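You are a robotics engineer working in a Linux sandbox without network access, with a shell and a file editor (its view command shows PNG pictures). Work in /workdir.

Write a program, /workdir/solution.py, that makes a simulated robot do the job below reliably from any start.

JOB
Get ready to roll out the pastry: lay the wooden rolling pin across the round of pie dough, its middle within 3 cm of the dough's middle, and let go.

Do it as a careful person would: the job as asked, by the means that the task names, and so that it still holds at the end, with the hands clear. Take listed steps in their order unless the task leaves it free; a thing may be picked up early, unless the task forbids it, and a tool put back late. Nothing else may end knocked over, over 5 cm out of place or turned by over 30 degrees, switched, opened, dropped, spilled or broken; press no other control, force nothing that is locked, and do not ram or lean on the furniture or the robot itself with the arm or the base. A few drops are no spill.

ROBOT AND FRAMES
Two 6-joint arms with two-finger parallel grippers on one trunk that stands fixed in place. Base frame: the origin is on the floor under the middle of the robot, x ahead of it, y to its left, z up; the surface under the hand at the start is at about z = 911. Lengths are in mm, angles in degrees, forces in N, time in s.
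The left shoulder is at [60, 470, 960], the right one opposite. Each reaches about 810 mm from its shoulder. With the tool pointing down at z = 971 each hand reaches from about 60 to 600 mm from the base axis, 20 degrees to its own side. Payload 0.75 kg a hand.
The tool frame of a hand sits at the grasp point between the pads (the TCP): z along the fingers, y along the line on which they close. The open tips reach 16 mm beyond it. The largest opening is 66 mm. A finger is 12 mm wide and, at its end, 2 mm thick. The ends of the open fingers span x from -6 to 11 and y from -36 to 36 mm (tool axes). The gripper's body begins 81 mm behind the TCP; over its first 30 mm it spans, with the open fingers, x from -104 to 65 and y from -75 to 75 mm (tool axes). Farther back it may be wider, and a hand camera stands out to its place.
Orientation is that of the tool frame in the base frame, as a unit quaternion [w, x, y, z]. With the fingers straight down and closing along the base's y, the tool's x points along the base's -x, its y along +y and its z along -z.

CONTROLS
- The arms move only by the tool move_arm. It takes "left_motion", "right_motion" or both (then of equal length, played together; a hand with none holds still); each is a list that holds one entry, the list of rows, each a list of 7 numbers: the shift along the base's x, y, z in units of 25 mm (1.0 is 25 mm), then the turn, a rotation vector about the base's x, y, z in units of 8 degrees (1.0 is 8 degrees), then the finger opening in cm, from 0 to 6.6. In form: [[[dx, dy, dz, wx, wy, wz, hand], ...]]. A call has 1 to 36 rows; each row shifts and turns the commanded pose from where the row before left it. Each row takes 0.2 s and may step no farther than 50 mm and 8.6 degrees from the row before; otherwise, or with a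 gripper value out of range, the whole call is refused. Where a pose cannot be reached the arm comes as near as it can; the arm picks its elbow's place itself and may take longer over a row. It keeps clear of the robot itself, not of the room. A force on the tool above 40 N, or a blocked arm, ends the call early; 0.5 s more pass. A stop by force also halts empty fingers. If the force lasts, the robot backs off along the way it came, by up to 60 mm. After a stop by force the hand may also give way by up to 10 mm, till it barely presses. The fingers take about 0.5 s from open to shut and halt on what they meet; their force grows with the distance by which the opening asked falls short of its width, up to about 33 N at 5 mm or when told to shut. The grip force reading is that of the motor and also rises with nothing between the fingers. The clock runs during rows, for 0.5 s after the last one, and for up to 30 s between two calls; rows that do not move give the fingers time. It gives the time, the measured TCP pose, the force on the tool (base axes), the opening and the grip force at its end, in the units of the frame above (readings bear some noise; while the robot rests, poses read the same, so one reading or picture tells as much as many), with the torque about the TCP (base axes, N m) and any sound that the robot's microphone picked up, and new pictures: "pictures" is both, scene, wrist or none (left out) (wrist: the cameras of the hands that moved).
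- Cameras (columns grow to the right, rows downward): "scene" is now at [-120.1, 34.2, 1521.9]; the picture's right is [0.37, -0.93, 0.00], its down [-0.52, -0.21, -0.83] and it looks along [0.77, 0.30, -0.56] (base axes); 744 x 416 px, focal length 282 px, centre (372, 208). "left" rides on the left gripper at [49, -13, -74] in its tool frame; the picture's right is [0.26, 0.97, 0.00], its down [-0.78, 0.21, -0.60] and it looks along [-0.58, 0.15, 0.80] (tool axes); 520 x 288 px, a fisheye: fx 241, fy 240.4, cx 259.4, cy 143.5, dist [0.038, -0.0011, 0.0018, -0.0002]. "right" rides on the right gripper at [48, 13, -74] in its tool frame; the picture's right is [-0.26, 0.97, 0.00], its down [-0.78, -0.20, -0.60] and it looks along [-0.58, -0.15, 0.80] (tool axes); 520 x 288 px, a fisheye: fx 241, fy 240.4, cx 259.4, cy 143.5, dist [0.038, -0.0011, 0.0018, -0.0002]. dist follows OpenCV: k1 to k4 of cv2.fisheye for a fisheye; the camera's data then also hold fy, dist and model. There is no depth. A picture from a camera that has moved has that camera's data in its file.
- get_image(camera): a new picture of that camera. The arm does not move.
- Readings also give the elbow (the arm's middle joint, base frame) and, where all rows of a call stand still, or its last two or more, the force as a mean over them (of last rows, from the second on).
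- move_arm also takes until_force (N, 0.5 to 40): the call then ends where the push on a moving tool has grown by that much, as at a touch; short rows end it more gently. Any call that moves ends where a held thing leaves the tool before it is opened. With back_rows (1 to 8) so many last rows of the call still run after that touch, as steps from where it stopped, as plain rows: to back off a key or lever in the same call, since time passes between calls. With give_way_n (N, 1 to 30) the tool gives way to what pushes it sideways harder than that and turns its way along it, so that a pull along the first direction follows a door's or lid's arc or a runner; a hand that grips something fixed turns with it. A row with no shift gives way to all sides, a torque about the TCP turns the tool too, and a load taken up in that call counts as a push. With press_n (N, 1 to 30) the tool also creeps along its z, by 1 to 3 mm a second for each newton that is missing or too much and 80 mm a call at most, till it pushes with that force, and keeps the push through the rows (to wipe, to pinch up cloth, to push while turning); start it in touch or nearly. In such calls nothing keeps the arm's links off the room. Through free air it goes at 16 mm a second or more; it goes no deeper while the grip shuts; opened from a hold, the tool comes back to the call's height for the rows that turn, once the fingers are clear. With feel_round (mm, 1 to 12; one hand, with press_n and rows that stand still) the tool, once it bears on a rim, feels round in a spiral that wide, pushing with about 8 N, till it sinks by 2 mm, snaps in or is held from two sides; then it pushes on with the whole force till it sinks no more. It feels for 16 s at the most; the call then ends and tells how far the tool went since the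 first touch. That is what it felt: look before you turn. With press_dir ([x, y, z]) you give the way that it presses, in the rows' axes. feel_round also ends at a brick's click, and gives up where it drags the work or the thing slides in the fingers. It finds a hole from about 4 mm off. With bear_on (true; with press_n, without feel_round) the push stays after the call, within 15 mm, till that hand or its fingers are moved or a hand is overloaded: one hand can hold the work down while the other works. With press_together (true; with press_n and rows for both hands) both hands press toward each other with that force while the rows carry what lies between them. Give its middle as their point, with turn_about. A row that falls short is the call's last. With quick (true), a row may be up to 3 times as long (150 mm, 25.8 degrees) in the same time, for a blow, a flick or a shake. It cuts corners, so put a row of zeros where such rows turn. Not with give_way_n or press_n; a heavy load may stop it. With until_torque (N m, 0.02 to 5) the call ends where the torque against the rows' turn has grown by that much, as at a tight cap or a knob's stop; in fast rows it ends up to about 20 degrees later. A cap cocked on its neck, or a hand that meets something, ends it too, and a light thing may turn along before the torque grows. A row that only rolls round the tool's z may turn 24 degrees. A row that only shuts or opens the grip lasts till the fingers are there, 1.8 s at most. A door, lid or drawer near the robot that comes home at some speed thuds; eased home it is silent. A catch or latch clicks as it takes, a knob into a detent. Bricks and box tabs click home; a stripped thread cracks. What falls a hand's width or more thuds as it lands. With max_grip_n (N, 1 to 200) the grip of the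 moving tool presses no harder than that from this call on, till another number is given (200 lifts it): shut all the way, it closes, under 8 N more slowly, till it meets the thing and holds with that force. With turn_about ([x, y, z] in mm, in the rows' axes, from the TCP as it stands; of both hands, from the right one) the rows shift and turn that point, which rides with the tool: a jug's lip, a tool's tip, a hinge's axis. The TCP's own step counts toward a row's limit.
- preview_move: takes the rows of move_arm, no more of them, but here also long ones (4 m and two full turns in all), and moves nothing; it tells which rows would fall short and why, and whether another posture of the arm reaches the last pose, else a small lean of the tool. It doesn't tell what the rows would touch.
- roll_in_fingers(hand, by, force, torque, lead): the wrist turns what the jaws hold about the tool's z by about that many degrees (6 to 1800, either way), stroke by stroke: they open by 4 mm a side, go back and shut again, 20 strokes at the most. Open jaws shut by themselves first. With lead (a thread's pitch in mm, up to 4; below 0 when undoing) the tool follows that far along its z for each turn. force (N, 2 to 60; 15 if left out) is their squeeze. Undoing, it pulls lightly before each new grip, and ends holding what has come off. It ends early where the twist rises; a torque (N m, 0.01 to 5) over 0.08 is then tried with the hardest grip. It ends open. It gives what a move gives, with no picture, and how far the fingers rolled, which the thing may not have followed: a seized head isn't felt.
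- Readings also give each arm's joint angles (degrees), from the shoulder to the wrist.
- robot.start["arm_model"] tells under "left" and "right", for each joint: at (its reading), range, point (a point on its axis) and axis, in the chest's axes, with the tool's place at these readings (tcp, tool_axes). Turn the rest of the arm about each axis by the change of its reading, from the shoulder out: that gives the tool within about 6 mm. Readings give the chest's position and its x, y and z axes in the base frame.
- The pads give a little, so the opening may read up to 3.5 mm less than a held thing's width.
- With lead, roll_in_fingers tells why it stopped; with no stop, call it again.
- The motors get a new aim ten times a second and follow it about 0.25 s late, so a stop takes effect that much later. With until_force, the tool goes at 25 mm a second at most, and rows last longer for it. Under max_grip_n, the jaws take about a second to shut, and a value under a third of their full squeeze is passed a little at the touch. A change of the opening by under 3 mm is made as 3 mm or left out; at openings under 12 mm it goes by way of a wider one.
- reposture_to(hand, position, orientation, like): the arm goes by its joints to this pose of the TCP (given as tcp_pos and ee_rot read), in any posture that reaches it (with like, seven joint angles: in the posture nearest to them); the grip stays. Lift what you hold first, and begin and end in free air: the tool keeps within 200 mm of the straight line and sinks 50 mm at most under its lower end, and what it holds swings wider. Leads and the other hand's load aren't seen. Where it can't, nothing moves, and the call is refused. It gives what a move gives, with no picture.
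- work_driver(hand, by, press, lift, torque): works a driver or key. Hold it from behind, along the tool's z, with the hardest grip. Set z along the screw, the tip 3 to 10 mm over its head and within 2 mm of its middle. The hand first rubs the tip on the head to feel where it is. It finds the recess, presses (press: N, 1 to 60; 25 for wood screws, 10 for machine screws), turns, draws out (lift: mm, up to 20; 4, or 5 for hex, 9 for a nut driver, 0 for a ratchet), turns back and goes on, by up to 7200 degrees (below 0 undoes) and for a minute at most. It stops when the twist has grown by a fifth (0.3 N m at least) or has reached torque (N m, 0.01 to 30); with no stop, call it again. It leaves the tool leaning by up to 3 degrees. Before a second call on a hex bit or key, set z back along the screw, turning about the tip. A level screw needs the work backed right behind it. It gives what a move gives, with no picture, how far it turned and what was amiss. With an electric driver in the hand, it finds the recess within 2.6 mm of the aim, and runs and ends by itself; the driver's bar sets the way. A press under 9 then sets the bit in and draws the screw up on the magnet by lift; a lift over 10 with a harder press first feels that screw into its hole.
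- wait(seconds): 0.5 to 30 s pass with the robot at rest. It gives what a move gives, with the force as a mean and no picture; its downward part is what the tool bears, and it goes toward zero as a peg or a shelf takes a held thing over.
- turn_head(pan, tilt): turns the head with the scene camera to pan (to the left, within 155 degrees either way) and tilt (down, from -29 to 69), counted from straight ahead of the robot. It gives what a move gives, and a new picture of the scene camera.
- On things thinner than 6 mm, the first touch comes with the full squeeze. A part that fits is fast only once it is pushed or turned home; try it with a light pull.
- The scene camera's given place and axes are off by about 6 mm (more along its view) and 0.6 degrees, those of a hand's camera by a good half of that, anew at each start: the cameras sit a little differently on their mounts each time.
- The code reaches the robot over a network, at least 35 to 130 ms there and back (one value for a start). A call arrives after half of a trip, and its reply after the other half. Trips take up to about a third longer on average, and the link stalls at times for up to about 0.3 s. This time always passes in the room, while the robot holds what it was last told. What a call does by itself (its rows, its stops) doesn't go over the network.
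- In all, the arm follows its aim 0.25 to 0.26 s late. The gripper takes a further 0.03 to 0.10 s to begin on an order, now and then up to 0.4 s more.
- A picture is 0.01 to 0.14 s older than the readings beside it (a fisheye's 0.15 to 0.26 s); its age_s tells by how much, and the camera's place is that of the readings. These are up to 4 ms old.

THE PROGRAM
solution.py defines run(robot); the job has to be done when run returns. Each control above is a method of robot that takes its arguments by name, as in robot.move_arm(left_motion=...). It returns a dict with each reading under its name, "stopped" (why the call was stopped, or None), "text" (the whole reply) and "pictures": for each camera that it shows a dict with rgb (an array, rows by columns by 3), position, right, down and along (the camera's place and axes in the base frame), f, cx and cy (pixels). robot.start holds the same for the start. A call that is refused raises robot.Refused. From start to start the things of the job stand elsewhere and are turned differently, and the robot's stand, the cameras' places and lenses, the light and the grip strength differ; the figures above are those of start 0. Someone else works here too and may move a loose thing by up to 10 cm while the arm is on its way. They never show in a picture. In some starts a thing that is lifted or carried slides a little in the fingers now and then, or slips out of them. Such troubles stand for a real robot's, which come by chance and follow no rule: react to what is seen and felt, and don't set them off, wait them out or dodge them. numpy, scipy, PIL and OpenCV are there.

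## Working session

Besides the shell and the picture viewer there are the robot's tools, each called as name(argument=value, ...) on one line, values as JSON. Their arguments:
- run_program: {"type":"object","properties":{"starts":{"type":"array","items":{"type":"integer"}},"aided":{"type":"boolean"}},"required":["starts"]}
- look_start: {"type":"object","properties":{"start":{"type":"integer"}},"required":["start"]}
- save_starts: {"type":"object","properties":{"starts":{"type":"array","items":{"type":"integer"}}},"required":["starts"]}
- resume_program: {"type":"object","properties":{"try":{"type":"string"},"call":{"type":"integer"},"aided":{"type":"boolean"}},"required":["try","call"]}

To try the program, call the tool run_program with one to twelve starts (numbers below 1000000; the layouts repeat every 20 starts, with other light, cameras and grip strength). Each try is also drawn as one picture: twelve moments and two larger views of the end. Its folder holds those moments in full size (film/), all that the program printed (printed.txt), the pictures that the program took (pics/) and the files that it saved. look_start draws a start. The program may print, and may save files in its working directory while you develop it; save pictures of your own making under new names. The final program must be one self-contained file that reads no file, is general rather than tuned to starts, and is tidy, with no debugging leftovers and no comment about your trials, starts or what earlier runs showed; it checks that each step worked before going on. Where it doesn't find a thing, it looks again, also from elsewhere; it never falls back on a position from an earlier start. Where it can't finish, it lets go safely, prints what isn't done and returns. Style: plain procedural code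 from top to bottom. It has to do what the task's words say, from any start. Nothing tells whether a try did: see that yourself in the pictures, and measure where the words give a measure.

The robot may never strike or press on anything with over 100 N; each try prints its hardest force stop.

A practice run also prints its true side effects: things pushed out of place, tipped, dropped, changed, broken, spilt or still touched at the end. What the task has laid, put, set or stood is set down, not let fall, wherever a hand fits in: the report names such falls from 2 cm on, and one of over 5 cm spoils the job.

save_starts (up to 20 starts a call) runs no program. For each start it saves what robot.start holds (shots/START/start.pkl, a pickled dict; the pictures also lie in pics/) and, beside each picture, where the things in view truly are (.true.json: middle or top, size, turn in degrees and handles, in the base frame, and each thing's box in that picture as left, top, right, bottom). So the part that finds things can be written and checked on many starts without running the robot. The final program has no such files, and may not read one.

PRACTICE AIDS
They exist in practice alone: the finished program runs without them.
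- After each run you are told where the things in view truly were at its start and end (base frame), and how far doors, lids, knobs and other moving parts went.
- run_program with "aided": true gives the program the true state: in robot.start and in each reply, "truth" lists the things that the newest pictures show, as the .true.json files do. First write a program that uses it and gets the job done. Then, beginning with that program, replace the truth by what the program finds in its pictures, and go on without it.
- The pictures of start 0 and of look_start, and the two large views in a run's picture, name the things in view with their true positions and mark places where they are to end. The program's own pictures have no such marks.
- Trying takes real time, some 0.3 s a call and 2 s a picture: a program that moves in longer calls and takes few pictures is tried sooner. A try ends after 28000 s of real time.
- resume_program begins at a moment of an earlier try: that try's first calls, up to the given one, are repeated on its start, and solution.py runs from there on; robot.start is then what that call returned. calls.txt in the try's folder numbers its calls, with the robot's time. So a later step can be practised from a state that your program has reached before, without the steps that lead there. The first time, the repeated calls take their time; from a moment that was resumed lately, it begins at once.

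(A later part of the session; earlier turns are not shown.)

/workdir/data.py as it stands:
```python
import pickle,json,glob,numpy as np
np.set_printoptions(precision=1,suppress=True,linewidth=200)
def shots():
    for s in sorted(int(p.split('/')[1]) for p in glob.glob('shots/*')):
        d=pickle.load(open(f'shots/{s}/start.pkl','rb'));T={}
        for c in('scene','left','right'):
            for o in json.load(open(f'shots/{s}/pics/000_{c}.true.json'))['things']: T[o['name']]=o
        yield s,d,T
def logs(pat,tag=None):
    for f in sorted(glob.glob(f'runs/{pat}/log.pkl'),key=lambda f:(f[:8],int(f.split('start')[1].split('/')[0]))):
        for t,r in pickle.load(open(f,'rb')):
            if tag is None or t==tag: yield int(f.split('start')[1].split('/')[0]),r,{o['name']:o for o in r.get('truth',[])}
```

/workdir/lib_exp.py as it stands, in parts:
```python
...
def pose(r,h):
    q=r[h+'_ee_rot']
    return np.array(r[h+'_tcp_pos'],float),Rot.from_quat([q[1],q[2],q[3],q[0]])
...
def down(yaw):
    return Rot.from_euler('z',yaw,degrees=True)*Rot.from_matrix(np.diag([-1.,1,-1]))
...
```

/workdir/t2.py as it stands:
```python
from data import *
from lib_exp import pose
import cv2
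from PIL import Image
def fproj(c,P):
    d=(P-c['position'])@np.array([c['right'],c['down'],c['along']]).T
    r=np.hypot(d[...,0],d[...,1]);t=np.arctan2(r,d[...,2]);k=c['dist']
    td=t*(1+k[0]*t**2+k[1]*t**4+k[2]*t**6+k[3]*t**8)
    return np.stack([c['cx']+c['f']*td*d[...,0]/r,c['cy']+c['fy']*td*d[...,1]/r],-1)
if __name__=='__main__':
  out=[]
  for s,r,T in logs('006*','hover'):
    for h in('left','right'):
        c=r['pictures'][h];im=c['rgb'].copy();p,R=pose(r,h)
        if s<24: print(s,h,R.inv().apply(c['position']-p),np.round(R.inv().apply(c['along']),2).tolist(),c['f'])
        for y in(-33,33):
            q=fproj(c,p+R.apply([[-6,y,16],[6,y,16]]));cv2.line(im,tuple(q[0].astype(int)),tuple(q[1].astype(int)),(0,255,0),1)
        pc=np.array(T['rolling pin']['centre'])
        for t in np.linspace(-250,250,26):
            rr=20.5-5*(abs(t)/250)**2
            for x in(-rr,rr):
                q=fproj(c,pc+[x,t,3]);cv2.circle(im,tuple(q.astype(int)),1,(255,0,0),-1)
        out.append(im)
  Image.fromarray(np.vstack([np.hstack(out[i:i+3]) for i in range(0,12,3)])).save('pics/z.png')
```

View /workdir/pics/z.png

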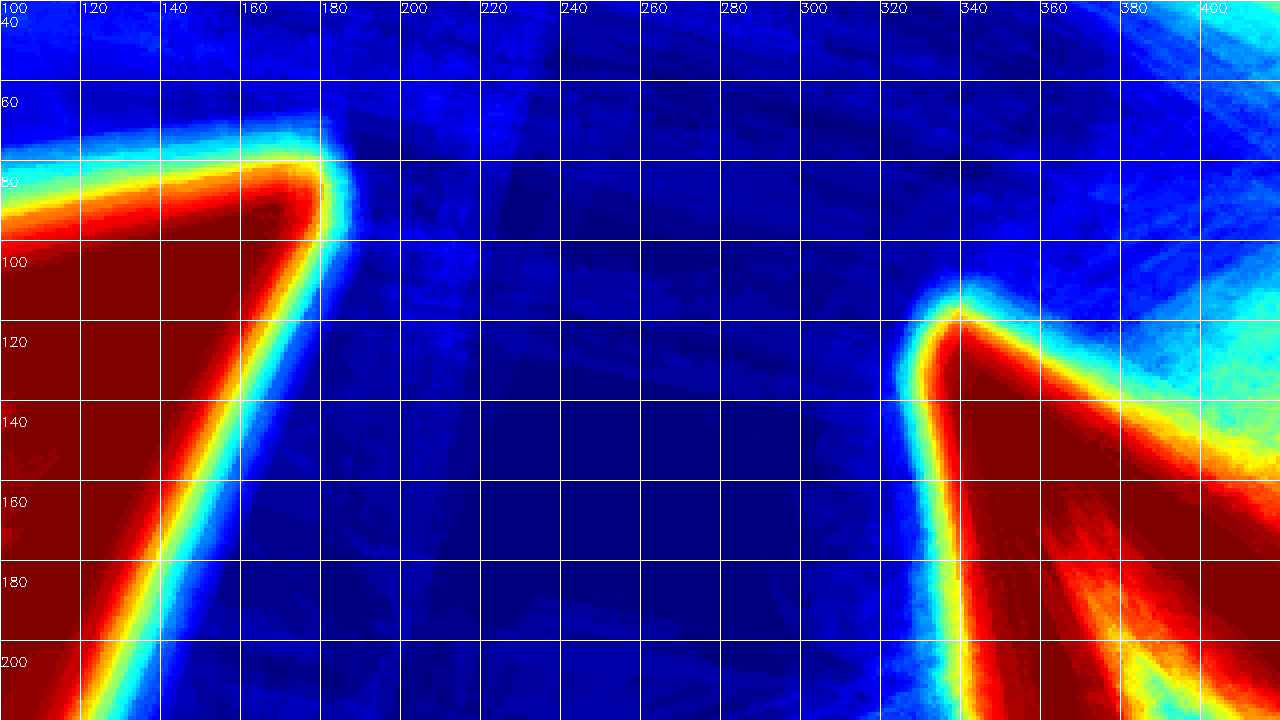

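```bash
cd /workdir; cat > t4.py <<'E'
from data import *
from lib_exp import pose
from t2 import fproj
import cv2
from scipy.optimize import least_squares,minimize
from scipy.ndimage import map_coordinates
S=list(shots())
d=S[0][1];c=d['pictures']['left'];p,R=pose(d,'left')
obs={-1:np.array([(132,208),(183,96),(183,77),(100,90.)]),1:np.array([(338,208),(329,131),(338,115),(420,157.)])}
def pts(x): return np.array([[x[0],0,-20],[x[1],0,x[2]],[x[3],x[4],x[5]],[x[6],x[7],-20]])
def res(x):
    o=[]
    for sg,q in obs.items():
        P=pts(x);P[:,1]=(P[:,1]+33)*sg;u=fproj(c,p+R.apply(P))
        cr=lambda a,b:(a[0]*b[1]-a[1]*b[0])/np.linalg.norm(b)
        o+=[*(u[1]-q[1]),*(u[2]-q[2]),cr(u[0]-q[1],q[0]-q[1]),cr(u[3]-q[2],q[3]-q[2])]
    return o
f=least_squares(res,[-8,0,16,8,1,16,16,15]);print(f.x,f.fun);x=f.x
D=[]
for s,d,T in S[:40]+list(logs('006*','hover')):
    for h in('left','right'):
        c=d['pictures'][h];D.append((c,*pose(d,h),cv2.GaussianBlur(np.log(c['rgb'].mean(2)+20),(0,0),1.2),h))
def score(x,dd,offs):
    c,p,R,L,h=dd;tot=0
    for sg in(-1,1):
        P=pts(x);P[:,1]=(P[:,1]+33)*sg
        for a,b,n in zip(P,P[1:],(12,4,12)):
            Q=a+(b-a)*((np.arange(n)+.5)/n)[:,None]
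            u=fproj(c,p+(Q[None]+offs[:,None])@R.as_matrix().T)-.5
            t=u[:,-1:]-u[:,:1];t/=np.linalg.norm(t,axis=-1,keepdims=True);nn=sg*np.stack([t[...,1],-t[...,0]],-1)*2
            g=lambda w:map_coordinates(L,[w[...,1],w[...,0]],order=1,mode='nearest')
            tot=tot+(g(u+nn)-g(u-nn)).sum(1)
    return tot/56
G=np.stack(np.meshgrid(*[np.arange(-7,8.)]*3),-1).reshape(-1,3)
for it in range(3):
    O=[];SC=[]
    for dd in D:
        o=np.zeros(3)
        for st in(1.3,.2):
            sc=score(x,dd,o+G*st);o=(o+G*st)[sc.argmax()]
        O.append(o);SC.append(sc.max())
    O=np.array(O);print(O[::2].mean(0),O[1::2].mean(0),O.std(0),abs(O).max(0),np.percentile(SC,[0,10,50,90])*100)
    O-=O.mean(0)
    x=minimize(lambda x:-sum(score(x,dd,o[None])[0] for dd,o in zip(D[:60],O)),x,method='Powell',options=dict(maxiter=3,xtol=.02)).x;print(pts(x).round(1).tolist())
E
time python3 t4.py
```

```text
[-7.7  1.2 16.1  7.7  2.7 21.  21.7  5.7] [ 1.4  1.1 -0.1  0.5  5.6  0.   1.  -0.7  0.1 -0.5  3.8 -0. ]
[ 0.2 -1.  -0.5] [ 0.4 -0.1 -0.8] [3.5 2.6 4.4] [ 9.3  9.3 10.5] [26.1 51.7 66.5 74.9]
[[-6.0, 0.0, -20.0], [0.6, 0.0, 15.7], [8.5, 2.1, 20.2], [21.2, 6.6, -20.0]]
[ 0.2 -1.1 -0.5] [ 0.2 -0.2 -0.4] [3.5 2.4 4.1] [ 9.3  8.9 10.5] [29.8 54.2 71.2 81.1]
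[[-6.2, 0.0, -20.0], [1.1, 0.0, 15.7], [8.6, 2.2, 19.9], [21.0, 7.0, -20.0]]
[-0.  -1.1 -0. ] [ 0.2 -0.2 -0.3] [3.5 2.4 4.2] [ 9.5  8.7 10.5] [30.  53.7 71.3 81.4]
[[-5.9, 0.0, -20.0], [1.0, 0.0, 16.1], [8.8, 2.1, 19.3], [20.7, 8.3, -20.0]]
real	0m54.138s
user	0m51.440s
sys	0m2.785s
```

```bash
cd /workdir; cat > t5.py <<'E'
from data import *
from lib_exp import pose
from t2 import fproj
import cv2
from PIL import Image
from scipy.optimize import least_squares
def rays(c,uv):
    K=np.array([[c['f'],0,c['cx']],[0,c['fy'],c['cy']],[0,0,1]])
    q=cv2.fisheye.undistortPoints((uv+.5).reshape(-1,1,2).astype(float),K,np.array(c['dist'])).reshape(-1,2)
    d=np.c_[q,np.ones(len(q))]@np.array([c['right'],c['down'],c['along']]);return d/np.linalg.norm(d,axis=1,keepdims=True)
def outline(c):
    im=cv2.GaussianBlur(c['rgb'].astype('f4'),(0,0),1);L=np.log(im+8)
    a=L[...,0]-L[...,1];b=L[...,1]-L[...,2];g=im[...,1]
    m=(g>100)&(im.max(2)<250);w=a+b
    m&=w<np.percentile(w[m],30)+.1
    a-=np.median(a[m]);b-=np.median(b[m])
    mask=((a+b>.2)&(a>.08)&(b>.06)&(a>.5*b)&(g>45)).astype('u1')
    mask=cv2.morphologyEx(mask,cv2.MORPH_OPEN,np.ones((5,5),'u1'))
    ct=max(cv2.findContours(mask,cv2.RETR_EXTERNAL,cv2.CHAIN_APPROX_NONE)[0],key=cv2.contourArea)[:,0]
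    ct=ct[(ct[:,1]>1)&(ct[:,1]<286)]
    return ct,a,b,mask
KN=np.array([0,50,100,150,200,240,250])
def res(x,c,d,c0,prof,half):
    ce=c0+x[:3];u=np.array([x[3]/57.3,1,x[4]/57.3]);u/=np.linalg.norm(u)
    w=c['position']-ce;du=d@u
    s=np.clip((w@u-du*(d@w))/(1-du**2),-half,half)
    t=(s-w@u)/du
    Q=w+t[:,None]*d-s[:,None]*u
    return (np.linalg.norm(Q,axis=1)-np.interp(abs(s),KN,prof))/abs(t)*241+.5,s
if __name__=='__main__':
  D=[];out=[]
  for s,r,T in logs('006*','hover'):
    for h in('left','right'):
        c=r['pictures'][h];ct,a,b,mask=outline(c);D.append((c,rays(c,ct[::2]),np.array(T['rolling pin']['centre'])))
        f=np.dstack([np.clip(a*600+40,0,255),np.clip(b*600+40,0,255),np.clip(-(a+b)*300+40,0,255)]).astype('u1');f[ct[:,1],ct[:,0]]=255;out.append(f)
  Image.fromarray(np.vstack([np.hstack(out[i:i+3]) for i in range(6,15,3)])).save('pics/z.png')
  def full(z):
    prof=np.r_[20.5,z[:5],z[4]-.7]
    return np.concatenate([np.r_[res(z[5+5*i:10+5*i],*dd,prof,250)[0],z[5+5*i:10+5*i]/3] for i,dd in enumerate(D)])
  f=least_squares(full,np.r_[20.4,20,18.7,17,15.5,np.zeros(5*len(D))],loss='soft_l1',max_nfev=40)
  print(f.x[:5].round(2).tolist(),np.median(abs(f.fun)));print(f.x[5:].reshape(-1,5).T)
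E
time python3 t5.py
```

```text
[19.36, 20.05, 19.19, 17.75, 15.57] 0.4118789561063625
[[-18.7  -2.3  -3.    6.7  -2.7  -2.6  -5.7   4.4   0.2  -8.6   2.6  -6.7 -10.    0.4   2.8   0.    0.6  -4.4  -2.    1.8   2.7  11.2   5.4   1.8]
 [  9.6  26.2  11.4  17.3   3.7  18.8  17.6  13.8   2.1   1.3  18.2   7.6   0.1  -0.2   2.2  -2.7   1.7  17.7   8.   -0.1   2.5  -1.1  17.8  -0.4]
 [ -5.2 -34.3  -8.9  -1.4  -3.6  15.8 -14.7  -8.6   0.4  12.7 -16.    1.8 -12.8 -26.2   3.6   3.3  -9.7  -0.7   0.3  20.   -1.7   4.7 -23.8  -5.4]
 [  6.1  -3.4   0.1   2.   -0.8  -1.2   6.2  -0.5   0.8  -2.3  -2.6  -2.9   2.2  -1.1  -2.1  -0.3  -0.7  -1.1   1.    1.9  -2.3   3.3  -0.5   0.1]
 [  2.2  -6.4   1.8  -2.7   1.9   1.5   5.   -4.8  -0.8   2.6   1.9  -0.5   3.8   0.4  -3.    1.2   1.7  -0.7   0.5   6.2   2.1  -1.2   4.5  -3.5]]
real	0m17.611s
user	0m26.159s
sys	0m0.246s
```

View /workdir/pics/z.png

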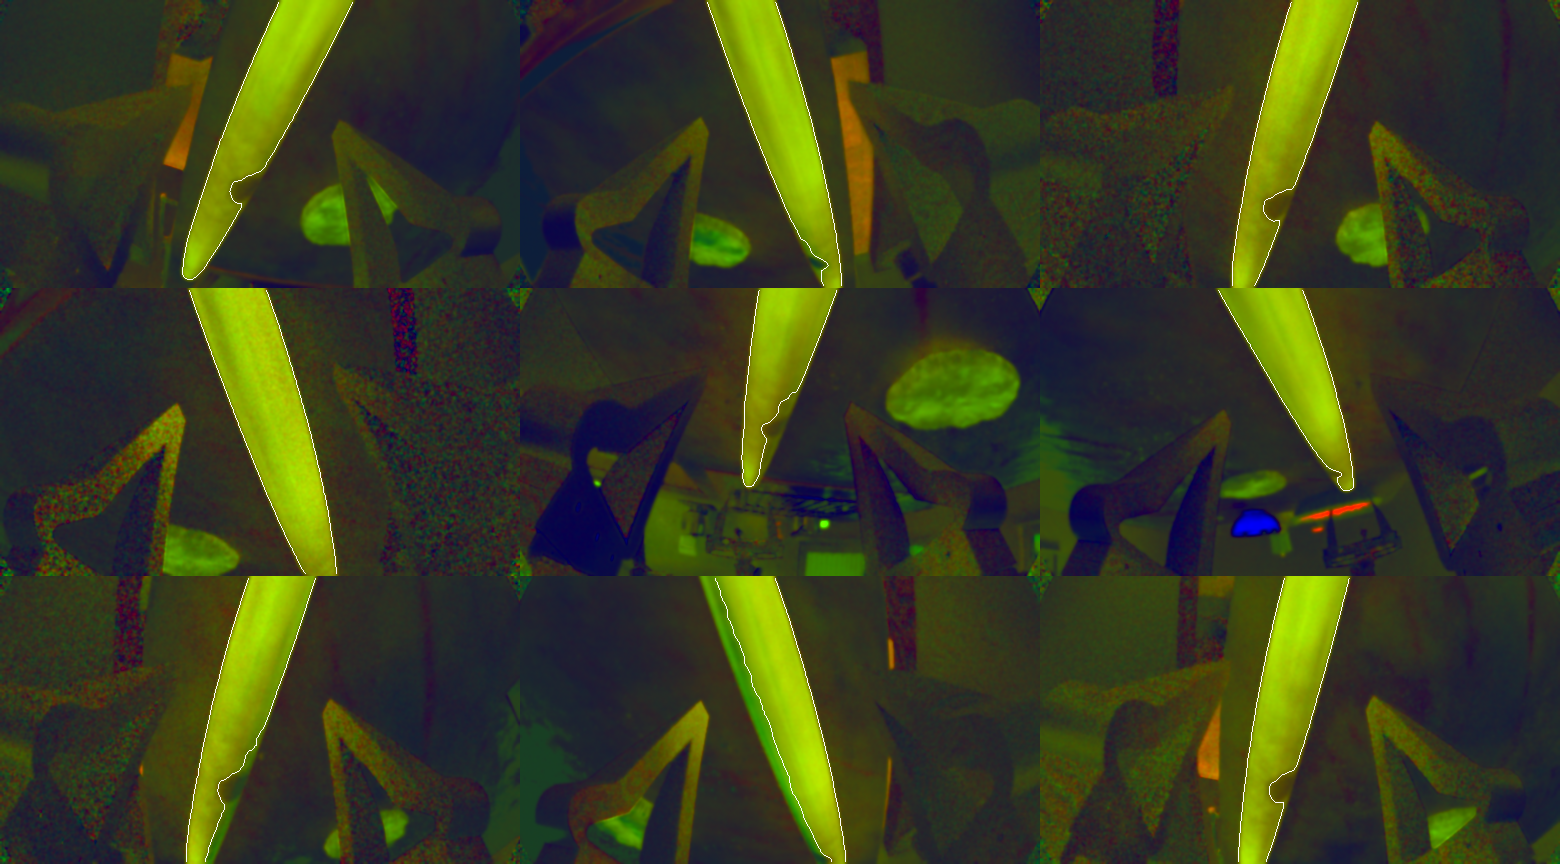

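```bash
cd /workdir; cat > p1_see.py <<'E'
"""Lay the rolling pin across the round of pie dough.

The head camera finds the pin, the dough and what stands around them. The pin
is taken near both ends where both arms reach, else by one hand at its balance
point, carried low, lowered till the dough bears it, let go and checked.
Lengths are in mm and angles in degrees, in the base frame.
"""
import itertools

import cv2
import numpy as np
from scipy.ndimage import gaussian_filter, gaussian_filter1d, map_coordinates
from scipy.optimize import least_squares
from scipy.spatial.transform import Rotation

# The things. A "pin" is a dict of its centre, its yaw (towards its left end)
# and its pitch; one that is held also has its roll about its own axis.
COUNTER_Z = 910.5
PIN_HALF = 250.0
PIN_RADIUS = 20.5
DOUGH_RADIUS = 60.0
DOUGH_Z = COUNTER_Z + 11.0
ON_COUNTER_Z = COUNTER_Z + PIN_RADIUS
ON_DOUGH_Z = DOUGH_Z + PIN_RADIUS
CARRY_Z = ON_COUNTER_Z + 40.0
DISHES_TOP_Z = COUNTER_Z + 75.0

# The robot.
SIDE = {"left": 1, "right": -1}
SHOULDER = {hand: np.array([60.0, 470.0 * side, 960.0]) for hand, side in SIDE.items()}
WRIST = np.array([0.0, 0.0, -200.0])
LONGEST_REACH = 597.0
WIDE_OPEN = 66.0
PAD = np.array([2.5, 0.0, 5.5])
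FINGER_OUTLINE = np.array([[-6, 0, -20], [1, 0, 16], [8.7, 2.1, 19.5], [20.8, 7.8, -20]])
HAND_CORNERS = [(0, -45, 0), (0, 45, 0), (0, -75, -81), (0, 75, -81), (65, 0, -74)]
UP = np.array([0.0, 0.0, 1.0])

# The map of the counter.
CELL = 2.5
MAP_X, MAP_Y = np.meshgrid(np.arange(150, 1000, CELL), np.arange(-600, 750, CELL), indexing="ij")


# ---------------------------------------------------------------- seeing

def pin_radius(along):
    """The pin's radius at a distance from its middle: it tapers to the ends."""
    return PIN_RADIUS - 5.2 * np.minimum(np.abs(along) / PIN_HALF, 1) ** 2.7


def pin_axis(pin):
    yaw, pitch = np.radians([pin["yaw"], pin["pitch"]])
    return np.array([np.cos(yaw) * np.cos(pitch), np.sin(yaw) * np.cos(pitch), np.sin(pitch)])


def project(view, points):
    """Pixel (column, row) of each point."""
    axes = np.array([view["right"], view["down"], view["along"]])
    local = (points - view["position"]) @ axes.T
    if view.get("model") == "fisheye":
        aside = np.maximum(np.hypot(local[..., 0], local[..., 1]), 1e-6)
        angle = np.arctan2(aside, local[..., 2])
        scale = angle * np.polyval([*view["dist"][::-1], 1], angle ** 2) / aside
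    else:
        scale = 1 / np.maximum(local[..., 2], 1.0)
    focal = [view["f"], view.get("fy", view["f"])]
    return local[..., :2] * scale[..., None] * focal + [view["cx"] - 0.5, view["cy"] - 0.5]


def sample(image, pixels):
    """The image's values at the pixels; zero outside it."""
    return map_coordinates(image, [pixels[..., 1], pixels[..., 0]], order=1)


def ramp(value, low, high):
    return np.clip((value - low) / (high - low), 0, 1)


def map_points(height):
    return np.dstack([MAP_X, MAP_Y, np.full_like(MAP_X, height)])


def make_view(picture):
    """The picture with its lightness and tints, all relative to the bare counter."""
    rgb = cv2.GaussianBlur(picture["rgb"].astype(np.float32), (0, 0), 0.7) + 8
    pixels = project(picture, map_points(COUNTER_Z)[60:260:4, 160:400:4].reshape(-1, 3))
    counter = np.stack([sample(rgb[..., i], pixels) for i in range(3)], axis=1)
    counter = counter[counter[:, 1] > max(40, 0.5 * np.percentile(counter[:, 1], 95))]
    level = np.median(counter[:, 1]) if len(counter) else 180.0
    counter = counter[counter.max(axis=1) < 258]
    if len(counter) > 20:
        tint = counter[:, 0] / counter[:, 2]
        grey = counter[tint < np.percentile(tint, 30) + 0.08]
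        cast = np.median(grey / grey[:, 1:2], axis=0)
        rgb = np.minimum(rgb / cast, 263 / cast.max())
    red = np.log(rgb[..., 0] / rgb[..., 1])
    yellow = np.log(rgb[..., 1] / rgb[..., 2])
    return dict(picture, red=red, yellow=yellow, warm=red + yellow, light=rgb[..., 1] / level)


def pin_strip(view, pin, along, across):
    """Points in the plane through the pin's axis that faces the camera, and
    the camera's place along that axis and its distance from it."""
    axis = pin_axis(pin)
    to_camera = view["position"] - pin["centre"]
    sideways = np.cross(axis, to_camera)
    distance = np.linalg.norm(sideways)
    points = pin["centre"] + along[:, None, None] * axis + across[:, None] * sideways / distance
    return points, to_camera @ axis, distance


def pin_edges(view, pin, search):
    """Rays to the pin's two long edges, sought that far to each side of its axis."""
    along, across = np.arange(-235, 236, 5.0), np.arange(-search, search, 0.5)
    points, _, distance = pin_strip(view, pin, along, across)
    pixels = project(view, points)
    light = sample(view["light"], pixels)
    wood = np.minimum(sample(view["warm"], pixels), 2.5 * sample(view["yellow"], pixels))
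    wood = np.clip(wood, 0, 0.45) * ramp(light, 0.1, 0.3)
    slope = gaussian_filter1d(wood, 2.0, axis=1, order=1)
    slope[gaussian_filter1d((light == 0) * 1.0, 2.0, axis=1) > 0.01] = 0
    step = np.cumsum(wood - 0.1, axis=1)
    width = across[None, :] - across[:, None]
    edges = []
    for row, radius in enumerate(pin_radius(along)):
        expected = 2 * radius / np.sqrt(max(1 - (radius / distance) ** 2, 0.2))
        rise, fall = np.sqrt(np.maximum(slope[row], 0)), np.sqrt(np.maximum(-slope[row], 0))
        score = rise[:, None] * fall[None, :] * (step[row][None, :] - step[row][:, None])
        score[np.abs(width / expected - 1) > 0.3] = 0
        first, last = np.unravel_index(score.argmax(), score.shape)
        if score.max() > 0 and min(rise[first], fall[last]) ** 2 > 0.008:
            edges += [points[row, first], points[row, last]]
    rays = np.reshape(edges, (-1, 3)) - view["position"]
    return rays / np.linalg.norm(rays, axis=1, keepdims=True)


def shift_pin(pin, change):
    """The pin moved sideways and up, and turned in yaw and pitch."""
    sideways = np.cross(UP, pin_axis(pin))
    return dict(pin, centre=pin["centre"] + change[0] * sideways + change[1] * UP,
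                yaw=pin["yaw"] + change[2], pitch=pin["pitch"] + change[3])


def ray_gaps(view, pin, rays):
    """How far each ray passes outside the pin, and at what distance from the camera."""
    axis = pin_axis(pin)
    to_camera = view["position"] - pin["centre"]
    slant = rays @ axis
    along = (to_camera @ axis - slant * (rays @ to_camera)) / (1 - slant ** 2)
    along = np.clip(along, -PIN_HALF, PIN_HALF)
    nearest = along[..., None] * axis - to_camera
    gap = np.linalg.norm(np.cross(nearest, rays), axis=-1) - pin_radius(along)
    return gap, np.linalg.norm(nearest, axis=-1)


def edge_misfit(change, view, pin, rays, doubt):
    gap, distance = ray_gaps(view, shift_pin(pin, change), rays)
    return np.r_[gap / distance * view["f"], change / doubt]


def slide_to_ends(view, pin):
    """The pin slid along its axis to match those of its ends that can be seen."""
    along = np.arange(-400, 400.5, 1.0)
    points, foot, distance = pin_strip(view, pin, along, np.arange(-6, 7, 3.0))
    pixels = project(view, points)
    wood = 2 * ramp(sample(view["warm"], pixels), 0.08, 0.32) - 1
    wood = (wood * ramp(sample(view["light"], pixels), 0.3, 0.5)).mean(axis=1)
    wood[np.abs(along - foot) > 1.8 * distance] = 0
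    perspective = distance / (distance + np.array([-11.0, 11.0]))
    low = min(foot + (-PIN_HALF - foot) * perspective)
    high = max(foot + (PIN_HALF - foot) * perspective)
    slides = np.arange(-130, 130.1, 0.5)
    total = np.cumsum(wood)
    score = np.interp(high + slides, along + 0.5, total) - np.interp(low + slides, along + 0.5, total)
    best = (gaussian_filter1d(score, 4.0) - 0.08 * np.abs(slides)).argmax()
    return dict(pin, centre=pin["centre"] + slides[best] * pin_axis(pin))


def fit_pin(view, guess, doubt):
    """Fit the pin's shape to the picture, near a guess that may be off by
    doubt (sideways, height, yaw, pitch). None where no pin is there."""
    change = np.zeros(4)
    for search, tolerance in ((75, 3.0), (40, 1.0), (34, 0.7)):
        rays = pin_edges(view, shift_pin(guess, change), search)
        if len(rays) < 30:
            return None
        for loss in ("soft_l1", "cauchy"):
            fit = least_squares(edge_misfit, change, loss=loss, f_scale=tolerance,
                                args=(view, guess, rays, np.array(doubt)))
            change = fit.x
        pin = shift_pin(guess, change)
        slid = slide_to_ends(view, pin)
        guess = dict(guess, centre=guess["centre"] + slid["centre"] - pin["centre"])
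    matched = np.abs(fit.fun[:-4]) < 2.0
    return slid if matched.sum() >= 30 and matched.mean() > 0.6 else None


def fit_pin_from_head(view, guess):
    """The head camera tells no height, so the guess's height and pitch are kept."""
    return fit_pin(view, guess, (60, 0.01, 20, 0.01))


def find_pin(view, height):
    """Search the whole counter for a long, narrow bar of the colour of wood."""
    pixels = project(view, map_points(height)[::2, ::2])
    red, yellow, light = (sample(view[name], pixels) for name in ("red", "yellow", "light"))
    wood = ramp(red, 0.04, 0.13) * ramp(yellow, 0.05, 0.14) * (red < 0.4) * (light > 0.3)
    x, y = np.mgrid[-54:55, -54:55] * 2 * CELL
    best_score, best = 0.3, None
    for yaw in np.arange(1.0, 180, 2):
        cos, sin = np.cos(np.radians(yaw)), np.sin(np.radians(yaw))
        within, across = np.abs(x * cos + y * sin) < PIN_HALF, np.abs(y * cos - x * sin)
        bar, flanks = within & (across < 20), within & (across > 35) & (across < 60)
        score = cv2.filter2D(wood, -1, bar / bar.sum() - flanks / flanks.sum(),
                             borderType=cv2.BORDER_CONSTANT)
        if score.max() > best_score:
            row, column = np.unravel_index(score.argmax(), score.shape)
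            centre = np.array([MAP_X[2 * row, 0], MAP_Y[0, 2 * column], height])
            best_score, best = score.max(), {"centre": centre, "yaw": yaw, "pitch": 0.0}
    return best and fit_pin_from_head(view, best)


def behind_pin(view, pin, points, margin):
    rays = points - view["position"]
    return ray_gaps(view, pin, rays / np.linalg.norm(rays, axis=-1, keepdims=True))[0] < margin


def find_dough(view, pin):
    """The middle of the pale yellow disc that has bare counter around it, or
    None. What the pin or the dark arms hide counts neither way."""
    points = map_points(DOUGH_Z)
    pixels = project(view, points)
    red, yellow, light = (sample(view[name], pixels) for name in ("red", "yellow", "light"))
    visible = (light > 0.45) & ~behind_pin(view, pin, points, 3)
    pale = ramp(yellow, 0.03, 0.11) * (red < 0.16) * (yellow < 0.4)
    evidence = (2 * pale - 1) * visible
    radius = np.hypot(*np.mgrid[-36:37, -36:37]) * CELL
    disc = np.tanh((DOUGH_RADIUS - radius) / 8) * (radius < 88)
    inner, outer = np.maximum(disc, 0), np.minimum(disc, 0)
    filled = cv2.filter2D(evidence, -1, inner / inner.sum(), borderType=cv2.BORDER_CONSTANT)
    free = cv2.filter2D(evidence, -1, outer / inner.sum(), borderType=cv2.BORDER_CONSTANT)
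    score = gaussian_filter(filled + free, 1.5) * (filled > 0.15) * (free > 0.15)
    best = np.unravel_index(score.argmax(), score.shape)
    return points[best] if score[best] > 0.55 else None


def grow(mask, distance):
    return cv2.distanceTransform((~mask).astype(np.uint8), cv2.DIST_L2, 5) * CELL <= distance


def without_specks(mask):
    return cv2.morphologyEx(mask.astype(np.uint8), cv2.MORPH_OPEN, np.ones((7, 7), np.uint8)) > 0


def find_obstacles(view, pin, dough):
    """Maps of the coloured things (the dishes) and the dark ones (the hob)."""
    points = map_points(COUNTER_Z + 40)
    pixels = project(view, points)
    red, warm, light = (gaussian_filter(sample(view[name], pixels), 1.5)
                        for name in ("red", "warm", "light"))
    other = ~behind_pin(view, pin, points, 10)
    other &= np.hypot(MAP_X - dough[0], MAP_Y - dough[1]) > DOUGH_RADIUS + 60
    pie_with_crust = grow(without_specks(other & (red > 0.4) & (MAP_X > 280)), 26)
    coloured = without_specks(other & (np.abs(warm) > 0.22) & (MAP_X > 300))
    dark = without_specks(other & (light < 0.4) & (MAP_X > 300))
    return pie_with_crust | coloured, dark


def finger_contrast(view, position, rotation, opening, shifts):
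    """How sharply the fingers' outline shows for each shift of it in the tool's axes."""
    image = cv2.GaussianBlur(np.log(view["rgb"].mean(axis=2) + 20), (0, 0), 1.2)
    contrast = np.zeros(len(shifts))
    for side in (-1, 1):
        corners = (FINGER_OUTLINE + [0, opening / 2, 0]) * [1, side, 1]
        for first, last, count in zip(corners, corners[1:], (12, 4, 12)):
            edge = np.linspace(first, last, 2 * count + 1)[1::2] + shifts[:, None]
            pixels = project(view, position + edge @ rotation.as_matrix().T)
            way = pixels[:, -1:] - pixels[:, :1]
            out = 2 * side * way[..., ::-1] * [1, -1] / np.linalg.norm(way, axis=-1, keepdims=True)
            step = sample(image, pixels + out) - sample(image, pixels - out)
            contrast += np.tanh(2 * step).sum(axis=1)
    return contrast


def camera_mount_error(view, position, rotation, opening):
    """How far a hand camera sits from its given place (tool axes), told by
    where the open fingers appear in its picture."""
    grid = np.array(list(itertools.product(range(-7, 8), repeat=3)))
    shift = np.zeros(3)
    for spacing in (1.5, 0.25):
        shifts = shift + spacing * grid
        score = finger_contrast(view, position, rotation, opening, shifts)
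        shift = shifts[(score - 0.02 * (shifts ** 2).sum(axis=1)).argmax()]
    return -shift


E
cat > t6.py <<'E'
from data import *
from p1_see import *
import time
E=[]
for kind,it in(('park',logs('006*','park')),('high',logs('006*','high')),('hover',logs('006*','hover')),('start',shots())):
  E=[]
  for s,r,T in it:
    t=time.time()
    v=make_view(r['pictures']['scene']);p=find_pin(v,931)
    if p is None: print(kind,s,'no pin');continue
    d=find_dough(v,p)
    if d is None: print(kind,s,'no dough');continue
    ep=p['centre'][:2]-T['rolling pin']['centre'][:2];ed=d[:2]-T['pie dough']['centre'][:2]
    E.append([*ep,p['yaw']-90,*(ed-ep)])
    if kind!='start' or abs(ed-ep).max()>9 or abs(ep).max()>25: print(kind,s,np.array(E[-1]),end=' | ')
  E=np.array(E);print('\n',kind,'mean',E.mean(0),'std',E.std(0),'max',abs(E).max(0),'t %.2f'%(time.time()-t))
E
time python3 t6.py
cat > t7.py <<'E'
from data import *
from p1_see import *
from lib_exp import pose
from PIL import Image
out=[]
rng=np.random.default_rng(0)
for s,r,T in logs('006*','hover'):
    for h in SIDE:
        p,R=pose(r,h);v=make_view(r['pictures'][h]);e=camera_mount_error(v,p,R,r[h+'_opening']);v['position']=v['position']+R.apply(e)
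        c=np.array(T['rolling pin']['centre']);res=[]
        for k in range(4):
            g={'centre':c+(k>0)*rng.normal(size=3)*[14,8,3],'yaw':90.,'pitch':0.}
            f=fit_pin(v,g,(30,15,8,8))
            if f is None: print('fail');continue
            u=pin_axis(f);q=c+[0,170*SIDE[h],0];d=f['centre']-q;d-=u*(d@u)
            res.append([d[0],d[2],f['yaw']-90,f['pitch'],(f['centre']-g['centre'])[1]])
        print(s,h,e,np.array(res[0]),np.std(res,0))
E
time python3 t7.py
```

```text
park 20 [ -1.8 -12.   -0.2   2.3   0. ] | park 21 [-5.6 13.4  0.3 -0.9  1.6] | park 22 [ 0.  16.  -0.7  2.5  3. ] | park 23 [ -9.1 -11.5  -0.3  -6.4  -0.5] | park 24 [ -8.5 -11.5   0.3  -3.    0. ] | park 25 [ 2.8 -0.5 -1.2  3.2 -0. ] | park 26 [ 1.5 11.   0.5 -0.5  2.5] | park 27 [16.  -4.  -0.3  5.  -2. ] | park 28 [-1.9 -0.   0.2 -0.1  1. ] | park 29 [-8.8  7.   0.  -4.2  1.5] | park 30 [-0.9 -6.5  0.   5.4 -1.5] | park 31 [  0.7 -11.5  -1.    3.8  -2.5] | 
 park mean [-1.3 -0.8 -0.2  0.6  0.3] std [ 6.6 10.   0.5  3.6  1.7] max [16.  16.   1.2  6.4  3. ] t 0.65
high 20 [ -1.7 -12.   -0.3   2.2   0. ] | high 21 [-6.  13.   0.2 -0.5  2. ] | high 22 [ 0.1 16.  -0.6  2.4  0.5] | high 23 [ -9.2 -11.5  -0.3  -6.3  -0.5] | high 24 [ -8.4 -11.5   0.3  -3.1   0. ] | high 25 [ 2.7  0.  -1.2  3.3 -0.5] | high 26 [ 1.4 11.   0.5 -0.4  2.5] | high 27 [16.1 -4.  -0.3 -7.6 -2. ] | high 28 [-1.8 -0.   0.2 -0.2  1. ] | high 29 [-8.6  7.  -0.  -6.9  1.5] | high 30 [-1.  -6.5  0.   5.5 -1.5] | high 31 [  0.8 -11.5  -1.1   3.7  -2.5] | 
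 high mean [-1.3 -0.8 -0.2 -0.7  0.1] std [6.6 9.9 0.5 4.2 1.5] max [16.1 16.   1.2  7.6  2.5] t 0.45
hover 20 [ -2.  -12.5  -0.    2.5   0.5] | hover 21 [-6.1 13.   0.3 -0.4  2. ] | hover 22 [-0.4 15.9 -0.6  2.9  0.6] | hover 23 [ -9.6 -11.5  -0.3  -5.9  -0.5] | hover 24 [ -8.9 -11.5   0.3  -5.1   2.5] | hover 25 [ 2.3 -0.5 -1.2  6.2 -0. ] | hover 26 [ 1.3 11.   0.6 -0.3 10. ] | hover 27 [15.8 -4.  -0.2  7.7 -2. ] | hover 28 [-2.2  0.   0.3  0.2  1. ] | hover 29 [-9.2  7.   0.   1.2  4. ] | hover 30 [-1.2 -6.5  0.   0.7  6. ] | hover 31 [  0.6 -10.5  -1.    3.9  -3.5] | 
 hover mean [-1.6 -0.8 -0.1  1.1  1.7] std [6.6 9.9 0.5 3.8 3.5] max [15.8 15.9  1.2  7.7 10. ] t 0.68
start 2 [-10.9   4.    0.4  -6.6 -10. ] | start 19 [-12.6   6.    0.4  -9.9   0.5] | start 121 [-6.5 10.   0.6  5.  15. ] | 
 start mean [-1.7  0.1  0.1 -1.   1. ] std [6.1 6.5 0.5 3.9 3.7] max [13.6 18.   1.4  9.9 15. ] t 0.56
20 left [0.5 2.  2. ] [-0.1  2.4 -5.9  2.   0. ] [0.1 0.9 0.  0.3 0. ]
20 right [2.  4.8 1.2] [ 4.9 -7.7  3.8 -5.8  0. ] [0.3 0.9 0.1 0.3 0. ]
21 left [-5.   1.8 -3.8] [-1.1  3.4  0.1  1.1  0. ] [0.  0.4 0.  0.1 0. ]
21 right [ 2.8 -0.8  1.2] [ 1.4  0.8 -1.9 -0.7  0. ] [0.1 1.6 0.  0.5 0. ]
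22 left [-3.2  2.8  4.5] [-2.5  0.9  1.4  0.3  0. ] [0.  0.6 0.  0.2 0. ]
22 right [ 4.2  2.  -4.2] [-0.3 10.3  1.2  3.1  0. ] [0.1 0.7 0.  0.2 0. ]
23 left [0.8 0.5 4.8] [10.1 -0.5 -5.8  5.3  0. ] [0.4 1.7 0.1 0.6 0. ]
23 right [ 1.5 -0.8  4.2] [ 7.4 -1.5  0.6 -1.7  0. ] [0.2 1.5 0.1 0.5 0. ]
24 left [ 4.8 -2.  -4.2] [ 0.6  4.2 -0.6 -1.3  0. ] [0.1 1.1 0.  0.3 0. ]
24 right [-0.   0.2  2.2] [-1.7  0.5  2.2  2.8  0. ] [0.1 0.9 0.  0.3 0. ]
25 left [ 3.2  0.5 -6.2] [-3.   0.9  3.1  3.   0. ] [0.1 0.4 0.2 0.6 0. ]
25 right [ 6.   1.2 -3.2] [1.1 3.8 2.8 0.3 0. ] [0.1 0.7 0.  0.2 0. ]
26 left [ 5.   2.  -1.8] [-1.1  3.5 -1.9  2.8  0. ] [0.  1.1 0.  0.2 0. ]
26 right [4.8 0.8 2.5] [3.4 3.3 0.5 0.1 0. ] [0.1 0.5 0.  0.2 0. ]
27 left [ 3.8  1.  -2.2] [-1.8 -2.2  2.4 -3.5  0. ] [0.1 1.9 0.  0.6 0. ]
27 right [ 1.2 -0.5 -4. ] [ 1.7  3.5 -0.   0.4  0. ] [0.2 1.7 0.1 0.7 0. ]
28 left [-1.5  0.5 -3.8] [-1.1 -0.1  0.9  0.6  0. ] [0.1 1.2 0.  0.4 0. ]
28 right [ 3.2 -0.2 -6. ] [-0.2  2.6  1.1  0.5  0. ] [0.2 1.4 0.1 0.4 0. ]
29 left [-0.8  1.  -0.8] [ 1.6  4.7 -0.9  0.2  0. ] [0.1 1.  0.  0.3 0. ]
29 right [ 3.  -0.  -1.8] [-3.7  2.4 -1.9  6.1  0. ] [0.2 2.5 0.1 1.1 0. ]
30 left [-4.   0.2  0.2] [-3.3  6.2  2.4 -3.5  0. ] [0.2 1.7 0.1 0.6 0. ]
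30 right [-0.8 -0.8  1.8] [ 2.4  5.6 -3.   1.1 -1. ] [ 0.   0.1  0.   0.1 10.5]
31 left [ 4.5 -0.8 -7.5] [1.7 3.2 1.2 6.6 2.5] [0.1 0.8 0.  0.1 5.8]
31 right [ 2.5 -0.   1.5] [ 1.6  2.2  0.2 -2.7 -3. ] [0.1 0.1 0.  0.1 4.3]
real	0m54.320s
user	0m52.775s
sys	0m1.484s

real	0m12.806s
user	0m12.842s
sys	0m0.136s
```

```bash
cd /workdir; ls; cat > p2_plan.py <<'E'
# -------------------------------------------------------------- planning

def hand_pose(grip, pin):
    """Position and rotation of the tool for a grip on a pin. The grip tells
    the hand, its place along the pin, its lean towards its own end, and what
    its readings differ by. The pin's yaw and roll may be arrays."""
    frame = Rotation.from_euler("ZX", np.stack([pin["yaw"], pin["roll"]], axis=-1), degrees=True)
    facing = 90 + 90 * SIDE[grip["hand"]]
    rotation = frame * Rotation.from_euler("ZY", [facing, 180 - grip["lean"]], degrees=True)
    rotation = rotation * grip.get("turn", Rotation.identity())
    place = pin["centre"] + frame.apply([grip["along"], 0, 0]) + grip.get("shift", 0)
    return place - rotation.apply(PAD), rotation


def clearance_map(obstacles):
    return cv2.distanceTransform((~obstacles).astype(np.uint8), cv2.DIST_L2, 5) * CELL


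def clearance(room, points):
    cells = [(points[..., 0] - MAP_X[0, 0]) / CELL, (points[..., 1] - MAP_Y[0, 0]) / CELL]
    return map_coordinates(room, cells, order=1, mode="nearest")


def pin_clearance(room, centre, yaw):
    """Free room around a level pin; takes arrays of centres and yaws."""
    along = np.linspace(-240, 240, 17)
    axis = np.stack([np.cos(np.radians(yaw)), np.sin(np.radians(yaw))], axis=-1)
    points = centre[..., None, :2] + along[:, None] * axis[..., None, :]
    return (clearance(room, points) - pin_radius(along)).min(axis=-1)


def excess(value, limit, unit):
    return (np.maximum(value - limit, 0) / unit) ** 2


def hand_cost(room, grip, pin):
    """Grows as the arm stretches out and as the hand comes near the dishes."""
    position, rotation = hand_pose(grip, pin)
    wrist = position + rotation.apply(WRIST) + 35 * UP
    reach = np.linalg.norm(wrist - SHOULDER[grip["hand"]], axis=-1)
    cost = excess(reach, 525, 15) + np.where(reach > LONGEST_REACH, np.inf, 0)
    for corner in HAND_CORNERS:
        point = position + rotation.apply(corner)
        cost = cost + (point[..., 2] < DISHES_TOP_Z) * excess(-clearance(room, point), -20, 4)
    return cost


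def laying_options(room, pin, dough, hands):
    """All the ways the pin could lie on the dough, and the cost of each."""
    turns, rolls = (a.ravel() for a in np.meshgrid(np.arange(-90, 91, 3.0), np.arange(-40, 41, 5.0)))
    yaws = np.clip(pin["yaw"] + turns, 15, 165)
    centre = np.array([dough[0], dough[1], ON_DOUGH_Z])
    free = pin_clearance(room, centre, yaws)
    cost = ((yaws - pin["yaw"]) / 25) ** 2 + (rolls / (20 if hands == 2 else 12)) ** 2
    cost = cost + excess(-free, -45, 6) + np.where(free < 0, np.inf, 0)
    return {"centre": centre, "yaw": yaws, "pitch": 0.0, "roll": rolls}, cost


def plan_grips(room, pin, dough):
    """The grips, and the roll to take the pin with, that suit both the
    picking up and the laying down. None where the arms cannot do both."""
    best_cost, best = np.inf, None
    for hands in (("left", "right"), ("left",), ("right",)):
        goals, goal_cost = laying_options(room, pin, dough, len(hands))
        places = (135, 165, 195) if len(hands) == 2 else (0,)
        choices = [[{"hand": hand, "along": place * SIDE[hand], "lean": lean}
                    for place in places for lean in (0, 10, 20, 28)] for hand in hands]
        laying = [np.array([hand_cost(room, grip, goals) + (grip["lean"] / 18) ** 2 for grip in grips])
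                  for grips in choices]
        for roll in np.arange(-30, 31, 10.0):
            lying = dict(pin, yaw=np.array([pin["yaw"]]), roll=np.array([roll]))
            costs = [cost + np.array([hand_cost(room, grip, lying) for grip in grips])
                     for grips, cost in zip(choices, laying)]
            total = goal_cost + (roll / 4) ** 2 + 14 * (len(hands) == 1)
            total = total + sum(cost.min(axis=0) for cost in costs)
            goal = total.argmin()
            if total[goal] < best_cost:
                best_cost = total[goal]
                best = [grips[cost[:, goal].argmin()] for grips, cost in zip(choices, costs)], roll
    return best


def plan_goal(room, grips, pin, dough):
    """How the held pin is best laid on the dough; None if these grips cannot."""
    goals, cost = laying_options(room, pin, dough, len(grips))
    cost = cost + sum(hand_cost(room, grip, goals) for grip in grips)
    best = cost.argmin()
    if np.isinf(cost[best]):
        return None
    return dict(goals, yaw=goals["yaw"][best], roll=goals["roll"][best])


def plan_path(room, pin, goal):
    """Poses on a bent way to above the goal that keeps the pin's ends off
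    everything: low if there is such a way, else over the dishes."""
    first, last = (np.array([*p["centre"][:2], p["yaw"], p["roll"]]) for p in (pin, goal))
    aside = np.arange(-60, 61, 20)
    bends = np.array(list(itertools.product(aside, aside, np.arange(-21, 22, 7), [0])))
    share = np.linspace(0, 1, 25)[:, None]
    ways = first + (last - first) * share + 4 * share * (1 - share) * bends[:, None]
    free = pin_clearance(room, ways[..., :2], ways[..., 2])
    lengths = np.linalg.norm(np.diff(ways * [1, 1, 3, 3], axis=1), axis=2).cumsum(axis=1)
    best = (excess(-free, -45, 1).mean(axis=1) + lengths[:, -1]).argmin()
    low = free[best].min() > min(15, free[best, 0] - 3, free[best, -1] - 3)
    height = max(CARRY_Z, pin["centre"][2] + 25) if low else DISHES_TOP_Z + 45
    stops = np.linspace(0, 24, 2 + int(lengths[best, -1] // 60)).round().astype(int)
    return [{"centre": np.array([x, y, height]), "yaw": yaw, "pitch": 0.0, "roll": roll}
            for x, y, yaw, roll in ways[best, stops]]


E
cat > t8.py <<'E'
from data import *
exec(open('p1_see.py').read()+open('p2_plan.py').read())
import time
from PIL import Image
def draw(v,obs,p,d,path,goal,grips):
    px=project(v,map_points(945));im=cv2.remap(v['rgb'],px[...,0].astype('f4'),px[...,1].astype('f4'),1)
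    e=cv2.morphologyEx(obs.astype('u1'),cv2.MORPH_GRADIENT,np.ones((3,3),'u1'))>0;im[e]=(255,0,255)
    q=lambda P:(int((P[1]-MAP_Y[0,0])/CELL),int((P[0]-MAP_X[0,0])/CELL))
    for w in path:
        u=pin_axis(w)*250;cv2.line(im,q(w['centre']-u),q(w['centre']+u),(0,160,0),1)
    for g in grips: cv2.circle(im,q(hand_pose(g,goal)[0]),5,(255,0,0),-1)
    return im[::-1,::-1][10:,:500]
out=[]
for s,r,T in logs('006*','park'):
    v=make_view(r['pictures']['scene']);p=find_pin(v,931);d=find_dough(v,p)
    a,b=find_obstacles(v,p,d);room=clearance_map(a|b);t=time.time()
    pl=plan_grips(room,p,d)
    if pl is None: print(s,'none');continue
    grips,roll=pl;p['roll']=roll;goal=plan_goal(room,grips,p,d);path=plan_path(room,p,goal)
    W=lambda g,p:round(np.linalg.norm(hand_pose(g,p)[0]+hand_pose(g,p)[1].apply(WRIST)+35*UP-SHOULDER[g['hand']]))
    print(s,[(g['hand'],g['along'],g['lean'],W(g,p),W(g,goal)) for g in grips],roll,'goal yaw %.0f roll %.0f'%(goal['yaw'],goal['roll']),'z',path[0]['centre'][2],[round(float(pin_clearance(room,w['centre'],np.array([w['yaw']]))[0])) for w in path],'%.2fs'%(time.time()-t))
    out.append(draw(v,a|b,p,d,path,goal,grips))
Image.fromarray(np.vstack([np.hstack(out[i:i+3]) for i in range(0,len(out)-2,3)])).save('pics/z.png')
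E
python3 t8.py
```

```text
data.py
lib_exp.py
mean_left.npy
mean_right.npy
ov.py
ov2.py
p1_see.py
pics
runs
sheet.py
shots
solution.py
start0
t1.py
t2.py
t3.py
t4.py
t5.py
t6.py
t7.py
20 [('left', 195, 0, 430, 527), ('right', -195, 20, 523, 536)] 0.0 goal yaw 75 roll -30 z 971.0 [99, 87, 65, 64, 78] 0.23s
21 [('left', 195, 20, 430, 538), ('right', -195, 10, 461, 571)] 0.0 goal yaw 99 roll -40 z 971.0 [42, 58, 64, 63, 53, 46, 15] 0.15s
22 [('left', 0, 28, 493, 532)] 0.0 goal yaw 137 roll -5 z 971.0 [34, 55, 46, 43, 45, 50] 0.15s
23 [('left', 195, 0, 392, 525), ('right', -195, 0, 441, 504)] 0.0 goal yaw 63 roll -10 z 971.0 [23, 54, 64, 57, 45] 0.16s
24 [('left', 195, 0, 402, 519), ('right', -195, 10, 465, 523)] 0.0 goal yaw 78 roll -10 z 971.0 [32, 44, 44, 44] 0.23s
25 [('left', 0, 28, 526, 545)] 0.0 goal yaw 137 roll -10 z 971.0 [63, 67, 54, 48, 44, 42] 0.22s
26 [('left', 195, 0, 406, 523), ('right', -195, 10, 462, 527)] 0.0 goal yaw 88 roll -25 z 971.0 [42, 43, 60, 78, 69] 0.22s
27 [('left', 0, 0, 458, 565)] 0.0 goal yaw 45 roll -40 z 971.0 [36, 46, 53, 53, 55, 53, 49, 42] 0.28s
28 [('left', 135, 0, 490, 482), ('right', -165, 28, 505, 573)] 0.0 goal yaw 75 roll -40 z 971.0 [25, 63, 57, 48, 45] 0.27s
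29 [('left', 135, 0, 380, 527), ('right', -195, 20, 488, 515)] 0.0 goal yaw 54 roll -40 z 971.0 [54, 46, 45, 46, 45, 40] 0.28s
30 [('left', 195, 0, 382, 521), ('right', -195, 20, 507, 524)] 0.0 goal yaw 84 roll -25 z 971.0 [37, 63, 84, 64, 43] 0.28s
31 [('left', 0, 20, 527, 533)] 0.0 goal yaw 137 roll -5 z 971.0 [74, 65, 51, 45, 46] 0.26s
```

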